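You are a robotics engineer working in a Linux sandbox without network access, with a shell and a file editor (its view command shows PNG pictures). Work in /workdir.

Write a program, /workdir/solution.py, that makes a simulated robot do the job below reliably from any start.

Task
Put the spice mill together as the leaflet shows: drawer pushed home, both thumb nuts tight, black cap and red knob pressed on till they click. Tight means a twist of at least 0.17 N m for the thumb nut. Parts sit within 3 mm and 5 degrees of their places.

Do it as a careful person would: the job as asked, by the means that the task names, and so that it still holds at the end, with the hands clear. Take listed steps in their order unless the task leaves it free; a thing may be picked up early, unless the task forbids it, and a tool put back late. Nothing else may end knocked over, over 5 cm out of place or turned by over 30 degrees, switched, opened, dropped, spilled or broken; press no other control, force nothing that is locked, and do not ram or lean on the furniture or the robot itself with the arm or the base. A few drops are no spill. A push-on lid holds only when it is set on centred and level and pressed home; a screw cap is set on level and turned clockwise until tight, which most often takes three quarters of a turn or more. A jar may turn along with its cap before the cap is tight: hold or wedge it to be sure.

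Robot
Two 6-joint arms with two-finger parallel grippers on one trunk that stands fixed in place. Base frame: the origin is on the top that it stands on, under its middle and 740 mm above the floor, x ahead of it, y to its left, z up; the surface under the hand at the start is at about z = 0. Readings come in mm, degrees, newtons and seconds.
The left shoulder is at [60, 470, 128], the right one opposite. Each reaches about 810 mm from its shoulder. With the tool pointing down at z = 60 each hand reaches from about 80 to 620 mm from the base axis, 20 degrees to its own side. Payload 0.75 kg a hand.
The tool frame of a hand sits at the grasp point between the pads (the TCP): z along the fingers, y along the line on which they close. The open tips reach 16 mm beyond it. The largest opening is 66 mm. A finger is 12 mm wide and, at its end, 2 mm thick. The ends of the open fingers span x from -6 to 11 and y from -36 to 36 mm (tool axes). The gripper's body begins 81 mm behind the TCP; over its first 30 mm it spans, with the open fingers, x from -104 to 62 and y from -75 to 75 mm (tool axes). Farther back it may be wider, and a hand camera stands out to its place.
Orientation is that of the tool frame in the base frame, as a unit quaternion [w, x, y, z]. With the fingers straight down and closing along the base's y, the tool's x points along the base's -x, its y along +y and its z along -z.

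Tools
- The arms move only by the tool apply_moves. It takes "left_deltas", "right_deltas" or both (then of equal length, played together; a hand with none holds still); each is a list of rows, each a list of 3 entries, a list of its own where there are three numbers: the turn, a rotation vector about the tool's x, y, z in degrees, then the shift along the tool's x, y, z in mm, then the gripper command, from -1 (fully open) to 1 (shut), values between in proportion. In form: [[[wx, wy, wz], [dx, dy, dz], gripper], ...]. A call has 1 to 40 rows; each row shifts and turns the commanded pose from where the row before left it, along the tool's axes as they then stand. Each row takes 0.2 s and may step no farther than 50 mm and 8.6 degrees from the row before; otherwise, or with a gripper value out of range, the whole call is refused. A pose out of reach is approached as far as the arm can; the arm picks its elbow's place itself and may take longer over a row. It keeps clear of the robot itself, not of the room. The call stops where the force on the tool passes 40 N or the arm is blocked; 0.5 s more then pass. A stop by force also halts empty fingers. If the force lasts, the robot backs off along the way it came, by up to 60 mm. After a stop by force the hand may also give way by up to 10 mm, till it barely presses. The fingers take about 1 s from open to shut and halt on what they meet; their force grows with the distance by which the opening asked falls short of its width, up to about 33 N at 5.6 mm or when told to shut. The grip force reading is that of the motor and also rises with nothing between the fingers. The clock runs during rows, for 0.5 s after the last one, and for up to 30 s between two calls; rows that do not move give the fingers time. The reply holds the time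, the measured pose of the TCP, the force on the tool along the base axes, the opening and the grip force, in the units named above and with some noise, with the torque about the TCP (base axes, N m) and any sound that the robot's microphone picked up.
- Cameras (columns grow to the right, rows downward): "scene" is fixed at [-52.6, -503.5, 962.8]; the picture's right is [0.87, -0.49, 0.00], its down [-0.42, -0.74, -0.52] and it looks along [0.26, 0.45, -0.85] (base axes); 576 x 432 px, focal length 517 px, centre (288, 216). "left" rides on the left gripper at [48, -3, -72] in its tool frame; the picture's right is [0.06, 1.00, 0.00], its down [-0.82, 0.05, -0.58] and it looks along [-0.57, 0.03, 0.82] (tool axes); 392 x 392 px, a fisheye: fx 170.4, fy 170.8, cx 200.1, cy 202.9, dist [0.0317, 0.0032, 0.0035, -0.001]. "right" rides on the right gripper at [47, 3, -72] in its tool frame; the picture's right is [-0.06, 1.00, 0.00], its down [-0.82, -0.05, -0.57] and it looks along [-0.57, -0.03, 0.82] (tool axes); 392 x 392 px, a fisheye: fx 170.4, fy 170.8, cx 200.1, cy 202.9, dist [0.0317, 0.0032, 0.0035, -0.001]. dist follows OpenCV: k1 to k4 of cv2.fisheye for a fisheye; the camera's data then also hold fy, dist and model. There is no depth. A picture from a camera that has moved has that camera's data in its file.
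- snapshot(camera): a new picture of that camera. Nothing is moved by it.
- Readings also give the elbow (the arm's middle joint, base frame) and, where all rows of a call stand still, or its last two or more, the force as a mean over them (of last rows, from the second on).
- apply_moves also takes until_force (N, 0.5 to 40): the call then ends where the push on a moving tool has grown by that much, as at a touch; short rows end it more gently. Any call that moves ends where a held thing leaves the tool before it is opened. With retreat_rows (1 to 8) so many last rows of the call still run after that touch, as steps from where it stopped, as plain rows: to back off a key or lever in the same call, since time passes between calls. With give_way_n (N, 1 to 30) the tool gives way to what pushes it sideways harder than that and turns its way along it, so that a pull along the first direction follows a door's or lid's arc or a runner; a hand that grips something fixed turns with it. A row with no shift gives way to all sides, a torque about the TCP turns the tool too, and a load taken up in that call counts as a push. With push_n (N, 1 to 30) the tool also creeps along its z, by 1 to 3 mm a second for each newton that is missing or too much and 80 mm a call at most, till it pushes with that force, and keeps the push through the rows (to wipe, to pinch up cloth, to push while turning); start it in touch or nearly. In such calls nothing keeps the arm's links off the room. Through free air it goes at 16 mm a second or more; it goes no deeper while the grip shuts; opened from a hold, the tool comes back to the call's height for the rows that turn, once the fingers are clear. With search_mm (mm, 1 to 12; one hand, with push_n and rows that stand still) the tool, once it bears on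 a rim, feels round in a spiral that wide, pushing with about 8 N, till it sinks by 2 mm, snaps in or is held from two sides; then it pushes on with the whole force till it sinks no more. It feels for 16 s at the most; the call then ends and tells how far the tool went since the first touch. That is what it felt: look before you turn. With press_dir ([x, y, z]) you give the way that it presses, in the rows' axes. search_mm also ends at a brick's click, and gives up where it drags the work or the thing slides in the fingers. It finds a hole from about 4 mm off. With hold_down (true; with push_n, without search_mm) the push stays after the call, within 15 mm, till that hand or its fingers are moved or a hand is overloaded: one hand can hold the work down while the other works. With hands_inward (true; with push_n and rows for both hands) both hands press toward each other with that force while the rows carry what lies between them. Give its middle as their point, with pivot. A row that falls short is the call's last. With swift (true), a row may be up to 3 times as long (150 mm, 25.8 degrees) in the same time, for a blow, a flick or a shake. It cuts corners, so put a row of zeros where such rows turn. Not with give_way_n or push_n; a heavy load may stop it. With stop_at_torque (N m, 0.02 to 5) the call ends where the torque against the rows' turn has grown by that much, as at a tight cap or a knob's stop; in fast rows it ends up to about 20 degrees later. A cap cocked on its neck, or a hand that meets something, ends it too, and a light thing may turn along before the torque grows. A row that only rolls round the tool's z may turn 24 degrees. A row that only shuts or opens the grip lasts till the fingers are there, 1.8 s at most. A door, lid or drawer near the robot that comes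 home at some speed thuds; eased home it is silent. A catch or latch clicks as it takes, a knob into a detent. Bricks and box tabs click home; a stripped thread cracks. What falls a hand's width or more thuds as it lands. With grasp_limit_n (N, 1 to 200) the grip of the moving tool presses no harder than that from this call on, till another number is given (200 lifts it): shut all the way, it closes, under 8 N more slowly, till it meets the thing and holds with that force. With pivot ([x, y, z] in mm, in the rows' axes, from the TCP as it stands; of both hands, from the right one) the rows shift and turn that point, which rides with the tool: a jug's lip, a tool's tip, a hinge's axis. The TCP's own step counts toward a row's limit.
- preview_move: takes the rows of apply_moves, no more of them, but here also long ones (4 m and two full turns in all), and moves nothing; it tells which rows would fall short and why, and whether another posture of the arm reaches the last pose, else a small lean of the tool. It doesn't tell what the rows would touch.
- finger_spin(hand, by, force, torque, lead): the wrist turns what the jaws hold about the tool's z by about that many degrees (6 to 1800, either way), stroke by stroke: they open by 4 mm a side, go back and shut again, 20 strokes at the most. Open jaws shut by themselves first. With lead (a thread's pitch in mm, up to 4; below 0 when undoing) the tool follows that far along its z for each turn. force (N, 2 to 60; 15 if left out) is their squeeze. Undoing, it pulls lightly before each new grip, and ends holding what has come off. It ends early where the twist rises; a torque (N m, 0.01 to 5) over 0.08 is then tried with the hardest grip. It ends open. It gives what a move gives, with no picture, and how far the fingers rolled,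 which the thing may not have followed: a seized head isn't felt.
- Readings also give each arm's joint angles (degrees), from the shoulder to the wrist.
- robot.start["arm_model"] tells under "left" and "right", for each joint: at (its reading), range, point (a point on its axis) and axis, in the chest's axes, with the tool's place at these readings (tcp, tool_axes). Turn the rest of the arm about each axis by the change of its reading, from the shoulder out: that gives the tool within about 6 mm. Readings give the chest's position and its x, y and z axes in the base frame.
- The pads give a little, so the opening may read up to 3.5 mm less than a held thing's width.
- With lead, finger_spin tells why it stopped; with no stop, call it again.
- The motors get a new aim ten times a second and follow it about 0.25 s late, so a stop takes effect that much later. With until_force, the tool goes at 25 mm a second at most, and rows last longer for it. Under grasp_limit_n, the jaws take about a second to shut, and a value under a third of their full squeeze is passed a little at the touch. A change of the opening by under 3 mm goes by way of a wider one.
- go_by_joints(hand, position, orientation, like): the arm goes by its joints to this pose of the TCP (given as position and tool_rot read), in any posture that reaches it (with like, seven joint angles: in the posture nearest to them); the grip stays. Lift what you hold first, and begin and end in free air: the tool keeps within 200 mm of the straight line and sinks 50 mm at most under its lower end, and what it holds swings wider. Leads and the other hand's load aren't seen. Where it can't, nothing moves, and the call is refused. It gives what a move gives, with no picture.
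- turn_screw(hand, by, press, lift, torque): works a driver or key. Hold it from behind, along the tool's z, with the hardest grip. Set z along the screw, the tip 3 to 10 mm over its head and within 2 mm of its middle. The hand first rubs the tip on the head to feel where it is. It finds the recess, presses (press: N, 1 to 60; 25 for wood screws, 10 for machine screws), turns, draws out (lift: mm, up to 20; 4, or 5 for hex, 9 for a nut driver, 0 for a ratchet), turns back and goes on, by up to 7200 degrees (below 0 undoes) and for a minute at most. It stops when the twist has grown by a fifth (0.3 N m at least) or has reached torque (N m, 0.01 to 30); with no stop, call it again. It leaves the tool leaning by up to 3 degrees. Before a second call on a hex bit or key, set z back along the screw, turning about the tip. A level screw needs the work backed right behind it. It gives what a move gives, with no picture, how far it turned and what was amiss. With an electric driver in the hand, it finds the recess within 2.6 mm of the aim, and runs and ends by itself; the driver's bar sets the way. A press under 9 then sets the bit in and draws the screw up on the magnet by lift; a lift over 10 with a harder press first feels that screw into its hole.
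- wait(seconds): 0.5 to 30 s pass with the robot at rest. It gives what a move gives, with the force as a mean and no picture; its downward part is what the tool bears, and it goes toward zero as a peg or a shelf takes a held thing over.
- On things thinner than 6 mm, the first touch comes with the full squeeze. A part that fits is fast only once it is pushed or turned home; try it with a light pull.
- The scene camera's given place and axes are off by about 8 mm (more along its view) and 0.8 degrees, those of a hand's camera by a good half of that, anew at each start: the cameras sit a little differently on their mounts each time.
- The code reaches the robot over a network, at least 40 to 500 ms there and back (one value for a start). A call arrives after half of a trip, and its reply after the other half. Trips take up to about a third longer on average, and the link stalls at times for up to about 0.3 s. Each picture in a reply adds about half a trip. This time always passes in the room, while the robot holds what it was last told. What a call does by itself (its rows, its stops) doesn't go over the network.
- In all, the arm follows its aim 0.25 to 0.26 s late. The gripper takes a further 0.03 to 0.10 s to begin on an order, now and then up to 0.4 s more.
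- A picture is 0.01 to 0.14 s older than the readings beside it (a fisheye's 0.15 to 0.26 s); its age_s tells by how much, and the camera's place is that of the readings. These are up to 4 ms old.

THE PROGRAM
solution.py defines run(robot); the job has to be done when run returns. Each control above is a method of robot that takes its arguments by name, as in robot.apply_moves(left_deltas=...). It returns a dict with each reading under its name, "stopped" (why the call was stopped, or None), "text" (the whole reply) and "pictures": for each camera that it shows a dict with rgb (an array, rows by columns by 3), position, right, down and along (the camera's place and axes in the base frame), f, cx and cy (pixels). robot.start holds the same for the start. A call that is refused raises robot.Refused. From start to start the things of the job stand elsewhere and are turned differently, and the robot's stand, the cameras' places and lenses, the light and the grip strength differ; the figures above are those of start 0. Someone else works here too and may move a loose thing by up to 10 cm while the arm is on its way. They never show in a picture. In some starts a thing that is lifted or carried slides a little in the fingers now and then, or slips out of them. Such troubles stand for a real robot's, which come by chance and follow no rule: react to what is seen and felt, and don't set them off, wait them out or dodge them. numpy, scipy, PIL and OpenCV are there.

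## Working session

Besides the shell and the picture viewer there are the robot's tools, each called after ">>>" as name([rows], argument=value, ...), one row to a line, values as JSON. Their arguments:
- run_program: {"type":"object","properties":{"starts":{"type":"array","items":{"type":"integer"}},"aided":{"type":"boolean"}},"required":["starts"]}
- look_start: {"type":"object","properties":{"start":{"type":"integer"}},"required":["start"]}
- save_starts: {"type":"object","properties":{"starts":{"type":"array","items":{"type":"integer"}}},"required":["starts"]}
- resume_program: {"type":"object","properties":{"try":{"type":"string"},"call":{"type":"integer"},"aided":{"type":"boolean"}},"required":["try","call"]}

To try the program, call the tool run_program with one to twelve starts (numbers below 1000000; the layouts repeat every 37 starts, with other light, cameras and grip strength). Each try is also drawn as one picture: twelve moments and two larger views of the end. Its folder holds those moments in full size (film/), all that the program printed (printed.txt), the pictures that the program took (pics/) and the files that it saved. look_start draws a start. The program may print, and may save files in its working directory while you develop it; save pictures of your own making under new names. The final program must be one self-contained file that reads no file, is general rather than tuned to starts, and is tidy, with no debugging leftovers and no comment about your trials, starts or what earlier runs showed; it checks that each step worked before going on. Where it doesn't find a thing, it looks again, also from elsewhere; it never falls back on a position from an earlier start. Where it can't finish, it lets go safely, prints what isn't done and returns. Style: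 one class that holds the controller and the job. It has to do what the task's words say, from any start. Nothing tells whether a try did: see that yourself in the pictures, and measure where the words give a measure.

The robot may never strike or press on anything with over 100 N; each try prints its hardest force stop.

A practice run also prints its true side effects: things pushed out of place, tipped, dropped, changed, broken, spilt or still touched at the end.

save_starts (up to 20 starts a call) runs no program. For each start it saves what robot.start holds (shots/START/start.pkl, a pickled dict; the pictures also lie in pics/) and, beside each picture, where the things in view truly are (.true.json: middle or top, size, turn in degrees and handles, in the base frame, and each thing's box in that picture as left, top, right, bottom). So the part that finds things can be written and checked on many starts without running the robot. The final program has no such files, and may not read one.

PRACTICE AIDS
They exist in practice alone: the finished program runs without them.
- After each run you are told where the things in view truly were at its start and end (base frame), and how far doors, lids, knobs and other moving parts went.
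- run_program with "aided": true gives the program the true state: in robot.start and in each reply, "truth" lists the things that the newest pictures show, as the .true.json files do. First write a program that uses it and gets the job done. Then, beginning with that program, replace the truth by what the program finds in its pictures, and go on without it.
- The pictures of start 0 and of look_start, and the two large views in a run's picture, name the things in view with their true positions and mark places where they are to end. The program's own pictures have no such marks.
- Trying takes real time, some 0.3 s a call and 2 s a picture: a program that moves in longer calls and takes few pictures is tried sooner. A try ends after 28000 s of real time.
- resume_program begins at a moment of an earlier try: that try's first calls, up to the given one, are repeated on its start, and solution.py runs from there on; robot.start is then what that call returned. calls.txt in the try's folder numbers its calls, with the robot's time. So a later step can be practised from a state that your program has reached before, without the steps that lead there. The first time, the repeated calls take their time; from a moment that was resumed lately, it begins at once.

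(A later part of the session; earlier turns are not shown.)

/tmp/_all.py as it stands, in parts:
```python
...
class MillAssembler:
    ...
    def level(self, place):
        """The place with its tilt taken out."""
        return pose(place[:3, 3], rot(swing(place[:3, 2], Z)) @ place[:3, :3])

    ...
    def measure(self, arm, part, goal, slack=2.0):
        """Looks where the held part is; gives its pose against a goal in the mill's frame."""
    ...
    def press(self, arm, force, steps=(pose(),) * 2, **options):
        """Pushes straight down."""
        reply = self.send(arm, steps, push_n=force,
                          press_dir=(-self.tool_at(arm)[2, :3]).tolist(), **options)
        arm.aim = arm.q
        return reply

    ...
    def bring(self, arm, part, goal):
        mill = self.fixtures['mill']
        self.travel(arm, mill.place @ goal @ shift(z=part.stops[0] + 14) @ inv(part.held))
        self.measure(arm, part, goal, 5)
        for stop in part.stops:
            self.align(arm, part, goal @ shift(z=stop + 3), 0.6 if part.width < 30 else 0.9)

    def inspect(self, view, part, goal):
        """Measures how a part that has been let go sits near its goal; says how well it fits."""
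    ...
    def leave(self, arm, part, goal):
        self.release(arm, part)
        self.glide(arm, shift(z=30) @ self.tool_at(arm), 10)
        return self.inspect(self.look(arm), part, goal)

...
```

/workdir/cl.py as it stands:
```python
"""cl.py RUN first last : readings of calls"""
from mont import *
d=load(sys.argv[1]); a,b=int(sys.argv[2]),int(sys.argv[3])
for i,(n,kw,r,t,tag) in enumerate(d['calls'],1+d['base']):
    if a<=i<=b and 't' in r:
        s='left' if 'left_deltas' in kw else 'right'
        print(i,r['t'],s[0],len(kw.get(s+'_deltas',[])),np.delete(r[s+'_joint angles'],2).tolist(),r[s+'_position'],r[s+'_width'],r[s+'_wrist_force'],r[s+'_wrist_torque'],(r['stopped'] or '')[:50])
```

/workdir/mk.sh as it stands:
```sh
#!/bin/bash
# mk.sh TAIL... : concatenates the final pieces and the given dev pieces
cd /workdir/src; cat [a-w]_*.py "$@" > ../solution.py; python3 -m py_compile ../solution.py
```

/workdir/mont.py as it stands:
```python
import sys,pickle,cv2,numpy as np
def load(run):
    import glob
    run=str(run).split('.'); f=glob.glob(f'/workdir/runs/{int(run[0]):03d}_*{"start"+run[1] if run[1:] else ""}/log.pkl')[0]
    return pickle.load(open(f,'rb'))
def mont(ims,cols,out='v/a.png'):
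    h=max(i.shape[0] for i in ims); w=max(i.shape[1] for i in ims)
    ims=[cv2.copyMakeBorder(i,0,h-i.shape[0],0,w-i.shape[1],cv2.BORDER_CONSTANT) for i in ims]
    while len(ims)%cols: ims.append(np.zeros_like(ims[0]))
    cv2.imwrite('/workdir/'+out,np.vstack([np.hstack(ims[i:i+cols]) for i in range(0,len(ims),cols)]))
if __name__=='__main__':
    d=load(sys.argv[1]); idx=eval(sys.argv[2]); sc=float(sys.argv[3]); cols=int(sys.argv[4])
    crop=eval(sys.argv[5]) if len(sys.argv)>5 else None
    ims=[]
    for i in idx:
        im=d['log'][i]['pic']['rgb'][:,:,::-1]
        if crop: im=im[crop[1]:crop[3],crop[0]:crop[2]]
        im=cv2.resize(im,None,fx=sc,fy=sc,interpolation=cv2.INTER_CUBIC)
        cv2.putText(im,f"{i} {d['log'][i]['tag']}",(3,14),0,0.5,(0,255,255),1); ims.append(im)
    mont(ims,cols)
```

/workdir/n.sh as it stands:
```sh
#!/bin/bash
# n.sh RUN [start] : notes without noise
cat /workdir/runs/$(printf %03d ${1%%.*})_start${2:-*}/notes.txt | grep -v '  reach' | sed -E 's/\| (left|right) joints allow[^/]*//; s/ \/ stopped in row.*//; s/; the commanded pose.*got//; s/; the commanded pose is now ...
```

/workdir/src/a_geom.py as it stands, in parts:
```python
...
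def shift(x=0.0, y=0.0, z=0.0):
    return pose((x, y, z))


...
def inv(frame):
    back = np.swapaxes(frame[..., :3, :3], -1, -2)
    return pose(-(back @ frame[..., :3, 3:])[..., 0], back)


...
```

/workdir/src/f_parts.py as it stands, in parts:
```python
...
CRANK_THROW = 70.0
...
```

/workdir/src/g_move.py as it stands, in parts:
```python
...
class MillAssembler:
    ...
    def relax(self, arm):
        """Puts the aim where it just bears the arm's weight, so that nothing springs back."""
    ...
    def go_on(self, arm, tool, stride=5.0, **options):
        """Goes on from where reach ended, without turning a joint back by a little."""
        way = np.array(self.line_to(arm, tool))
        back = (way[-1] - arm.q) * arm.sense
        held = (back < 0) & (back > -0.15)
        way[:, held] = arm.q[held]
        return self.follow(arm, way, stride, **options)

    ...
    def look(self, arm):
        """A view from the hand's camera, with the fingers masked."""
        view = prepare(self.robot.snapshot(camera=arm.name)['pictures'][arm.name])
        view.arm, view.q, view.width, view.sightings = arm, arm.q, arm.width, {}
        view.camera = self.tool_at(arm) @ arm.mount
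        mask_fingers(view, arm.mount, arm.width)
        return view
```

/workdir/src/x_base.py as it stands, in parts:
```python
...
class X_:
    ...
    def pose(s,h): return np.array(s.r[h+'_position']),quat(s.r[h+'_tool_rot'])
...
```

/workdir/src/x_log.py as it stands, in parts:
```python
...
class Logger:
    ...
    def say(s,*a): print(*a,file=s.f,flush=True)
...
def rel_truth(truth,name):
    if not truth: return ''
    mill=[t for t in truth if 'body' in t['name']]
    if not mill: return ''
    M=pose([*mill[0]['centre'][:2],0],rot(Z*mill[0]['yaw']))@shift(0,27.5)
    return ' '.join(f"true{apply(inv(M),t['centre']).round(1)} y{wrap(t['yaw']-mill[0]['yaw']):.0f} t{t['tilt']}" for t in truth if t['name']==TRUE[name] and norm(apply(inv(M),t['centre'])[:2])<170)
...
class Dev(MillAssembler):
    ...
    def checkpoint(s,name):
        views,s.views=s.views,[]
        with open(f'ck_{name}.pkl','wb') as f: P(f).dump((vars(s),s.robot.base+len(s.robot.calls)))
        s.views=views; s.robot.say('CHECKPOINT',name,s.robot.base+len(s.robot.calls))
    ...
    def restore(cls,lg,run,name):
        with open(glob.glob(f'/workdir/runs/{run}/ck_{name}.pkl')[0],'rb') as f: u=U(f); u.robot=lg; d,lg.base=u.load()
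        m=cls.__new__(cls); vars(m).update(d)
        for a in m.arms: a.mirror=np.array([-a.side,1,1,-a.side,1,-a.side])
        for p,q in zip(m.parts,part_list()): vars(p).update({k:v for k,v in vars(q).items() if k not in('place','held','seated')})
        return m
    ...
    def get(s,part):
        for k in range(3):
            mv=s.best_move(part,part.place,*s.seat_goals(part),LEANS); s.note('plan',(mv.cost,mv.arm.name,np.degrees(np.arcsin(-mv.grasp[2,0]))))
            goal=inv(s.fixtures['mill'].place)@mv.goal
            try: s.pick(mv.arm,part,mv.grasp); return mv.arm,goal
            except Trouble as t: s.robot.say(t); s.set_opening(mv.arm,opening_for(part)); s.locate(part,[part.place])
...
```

```bash
cd /workdir; ./n.sh 30 | tail -85
```

```text
387 p0 604s crank measure 0.33 0.43 [-1.47 -0.17 25.06] [ 0.05 4.32 -0.34] held[ 1.7 -0.4 15.2] ax[26.6 -1.3] true[ 33. -0.5 185. ] y-1 t6
 call 388 {'until_force': np.float64(11.623310502226733)} STOP r3: FORCE
389 p1 606s crank measure 0.34 0.44 [-0.67 1.01 14.71] [ 0.02 2.47 -0.38] held[ 1.2 -0.3 15.9] ax[27. -1.3] true[ 34. 0.5 177. ] y-1 t5
 call 390 {'push_n': 8, 'search_mm': 3} STOP r2: it sank and bears again, or is held from two sides / the right tool went since the first touch: [0.1, 0.6, -11.9]
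392 p2 611s crank measure 0.31 0.38 [-0.3 1.42 -0.17] [ 0.58 -0.86 0.39] held[ 1.6 -0.7 14.5] ax[31.4 -1.2] true[ 34. 1.5 163. ] y0 t1
396 p3 615s crank inspect 0.38 [ 0.35 1.3 -1.83 -0.08 0.19 0.17] true[ 35. 1.5 161. ] y0 t4
CHECKPOINT 8 396
396 p3 615s plan 5.17 right -30.00
398 p4 618s black cap check 0.44 @[383.9 -40.5 8.2] t1.4 err[ 3. -5. 0.] T0
405 p5 625s black cap check 0.44 @[384.3 -40.2 7.9] t1.8 err[ 3. -4. -0.] T0
406 p5 626s close_in [-0.61 -0.02 2.21]
407 p5 628s close_in [-0.76 -1.72 1.43]
409 p6 628s black cap check 0.50 @[384. -40.2 7.8] t1.7 err[ 3. -4. -0.] T0
410 p6 630s black cap shut 14.50 @[384. -40.2 7.8] t1.7 err[ 3. -4. -0.] T0
412 p7 631s black cap held 0.62 held[ 1.9 -0.2 13.5] ax[29.3 0.2] true[115. 70.5 39. ] y52 t0
414 p8 640s black cap measure 0.31 0.49 [-1.39 -6.38 28.24] [-1.2 0.3 0.78] held[ 1.6 -0.2 13.6] ax[29.4 0.2] true[ -5. -2.5 207. ] y-45 t2
418 p9 644s black cap measure 0.30 0.51 [-0.67 0.87 0.5 ] [-0.29 0.01 0.08] held[ 1.9 -0.1 13.7] ax[29.4 0.2] true[ 0. 0.5 192. ] y-42 t2
425 p10 652s black cap measure 0.24 0.51 [-0.15 0.36 0.21] [-0.22 0.14 0.19] held[ 1.9 -0.2 13.6] ax[29.4 0.2] true[ 0. -0.5 192. ] y-42 t1
CHECKPOINT 9b 425
427 p11 653s black cap measure 0.26 0.49 [ 0.24 -0.14 -0.98] [ 0.15 0.12 -0.07] held[ 1.8 -0.2 13.3] ax[29.3 0.2] true[ 0. -0.5 178. ] y-42 t1
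430 p12 655s black cap measure 0.25 0.48 [ 0.04 -0. -2.01] [-0.01 0.65 -0.02] held[ 1.8 -0.3 13.2] ax[29.3 0.2] true[ 0. -0.5 177. ] y-42 t1
433 p13 657s black cap measure 0.24 0.50 [-1.62 0.27 -1.77] [-0.48 1.78 -0.17] held[ 2. -0.2 13.3] ax[29.3 0.2] true[ -1. 0.5 177. ] y-42 t1
436 p14 659s black cap measure 0.33 0.51 [-2.47 0.59 -1.97] [-0.74 2.74 -0.3 ] held[ 2. -0.2 13.2] ax[29.3 0.2] true[ -1. 1.5 177. ] y-42 t1
439 p15 661s black cap measure 0.30 0.50 [-2.89 0.59 -2.05] [-1.07 3.58 -0.37] held[ 2. -0.2 13.2] ax[29.3 0.2] true[ -1. 1.5 177. ] y-42 t2
443 p16 664s black cap inspect 0.24 [ 0.2 0.08 -0.86 0.15 0.42 -0.05] true[ 0. -0.5 177. ] y-36 t0
CHECKPOINT 9 443
443 p16 664s plan 0.88 right 10.00
446 p17 670s red knob check 0.47 @[ 418. -177.8 20.1] t0.6 err[ 3. -5. 2.] T0
451 p18 675s red knob check 0.51 @[ 417.5 -177.8 19.5] t0.4 err[ 3. -5. 2.] T0
452 p18 677s close_in [0.29 0.6 1.12]
454 p19 678s red knob check 0.51 @[ 418.1 -177.8 20.4] t0.3 err[ 3. -5. 2.] T0
455 p19 679s red knob shut 23.30 @[ 418.1 -177.8 20.4] t0.3 err[ 3. -5. 2.] T0
457 p20 680s red knob held 0.46 held[ 3.3 -0.2 10.1] ax[-10. 0.1] 
459 p21 683s red knob measure 0.44 0.37 [-0.27 -1.17 30.99] [0.09 0.28 0. ] held[ 3.3 -0.1 9.9] ax[-10.5 0.2] true[ 69. 1.5 204. ] y-90 t0
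463 p22 687s red knob measure 0.44 0.36 [-0.63 0.18 0.29] [ 0.32 0.23 -0.06] held[ 3.3 -0.2 9.9] ax[-10.6 0.3] true[ 71. 1.5 193. ] y-90 t0
473 p23 697s red knob measure 0.41 0.36 [0.11 0.65 0.41] [ 0.05 -0. 0. ] held[ 3.4 -0.1 9.7] ax[-10.6 0.4] true[ 71. 1.5 193. ] y-90 t1
480 p24 704s red knob measure 0.44 0.36 [-0.26 -0.34 -0.38] [0.17 0.26 0.07] held[ 3.3 -0.2 9.8] ax[-10.6 0.4] true[ 71. 1.5 192. ] y-90 t1
CHECKPOINT 10b 480
482 p25 706s red knob measure 0.40 0.38 [1.29 0. 1.77] [-0.61 0.24 -0.24] held[ 3.4 -0.1 9.7] ax[-10.4 0.2] true[ 71. 0.5 174. ] y-90 t1
 call 483 {'push_n': 8} / heard: snap
485 p26 708s red knob measure 0.38 0.40 [ 0.55 -0.47 -0.88] [-1.5 0.43 -0.22] held[ 3.2 -0.2 9.9] ax[-10.3 0.1] true[ 70. 0.5 171. ] y-90 t2
488 p27 710s red knob measure 0.40 0.38 [ 0.02 -0.37 -0.68] [-2. 0.59 -0.21] held[ 3.1 -0.2 10. ] ax[-10.6 0.1] true[ 70. 0.5 171. ] y-90 t3
491 p28 712s red knob measure 0.39 0.41 [-0.28 -0.54 -0.86] [-2.28 0.89 -0.28] held[ 3.2 -0.2 9.8] ax[-11.2 0.1] true[ 71. 1.5 172. ] y-90 t3
494 p29 714s red knob measure 0.42 0.40 [-0.61 -0.67 -0.96] [-2.49 1.06 -0.42] held[ 3.2 -0.2 10.1] ax[-11.9 -0. ] true[ 71. 1.5 172. ] y-90 t3
498 p30 717s red knob inspect 0.45 [ 0.03 0.59 -0.67 0.54 3.21 -0.11] true[ 71. 2.5 171. ] y-90 t4
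CHECKPOINT 10 498
```

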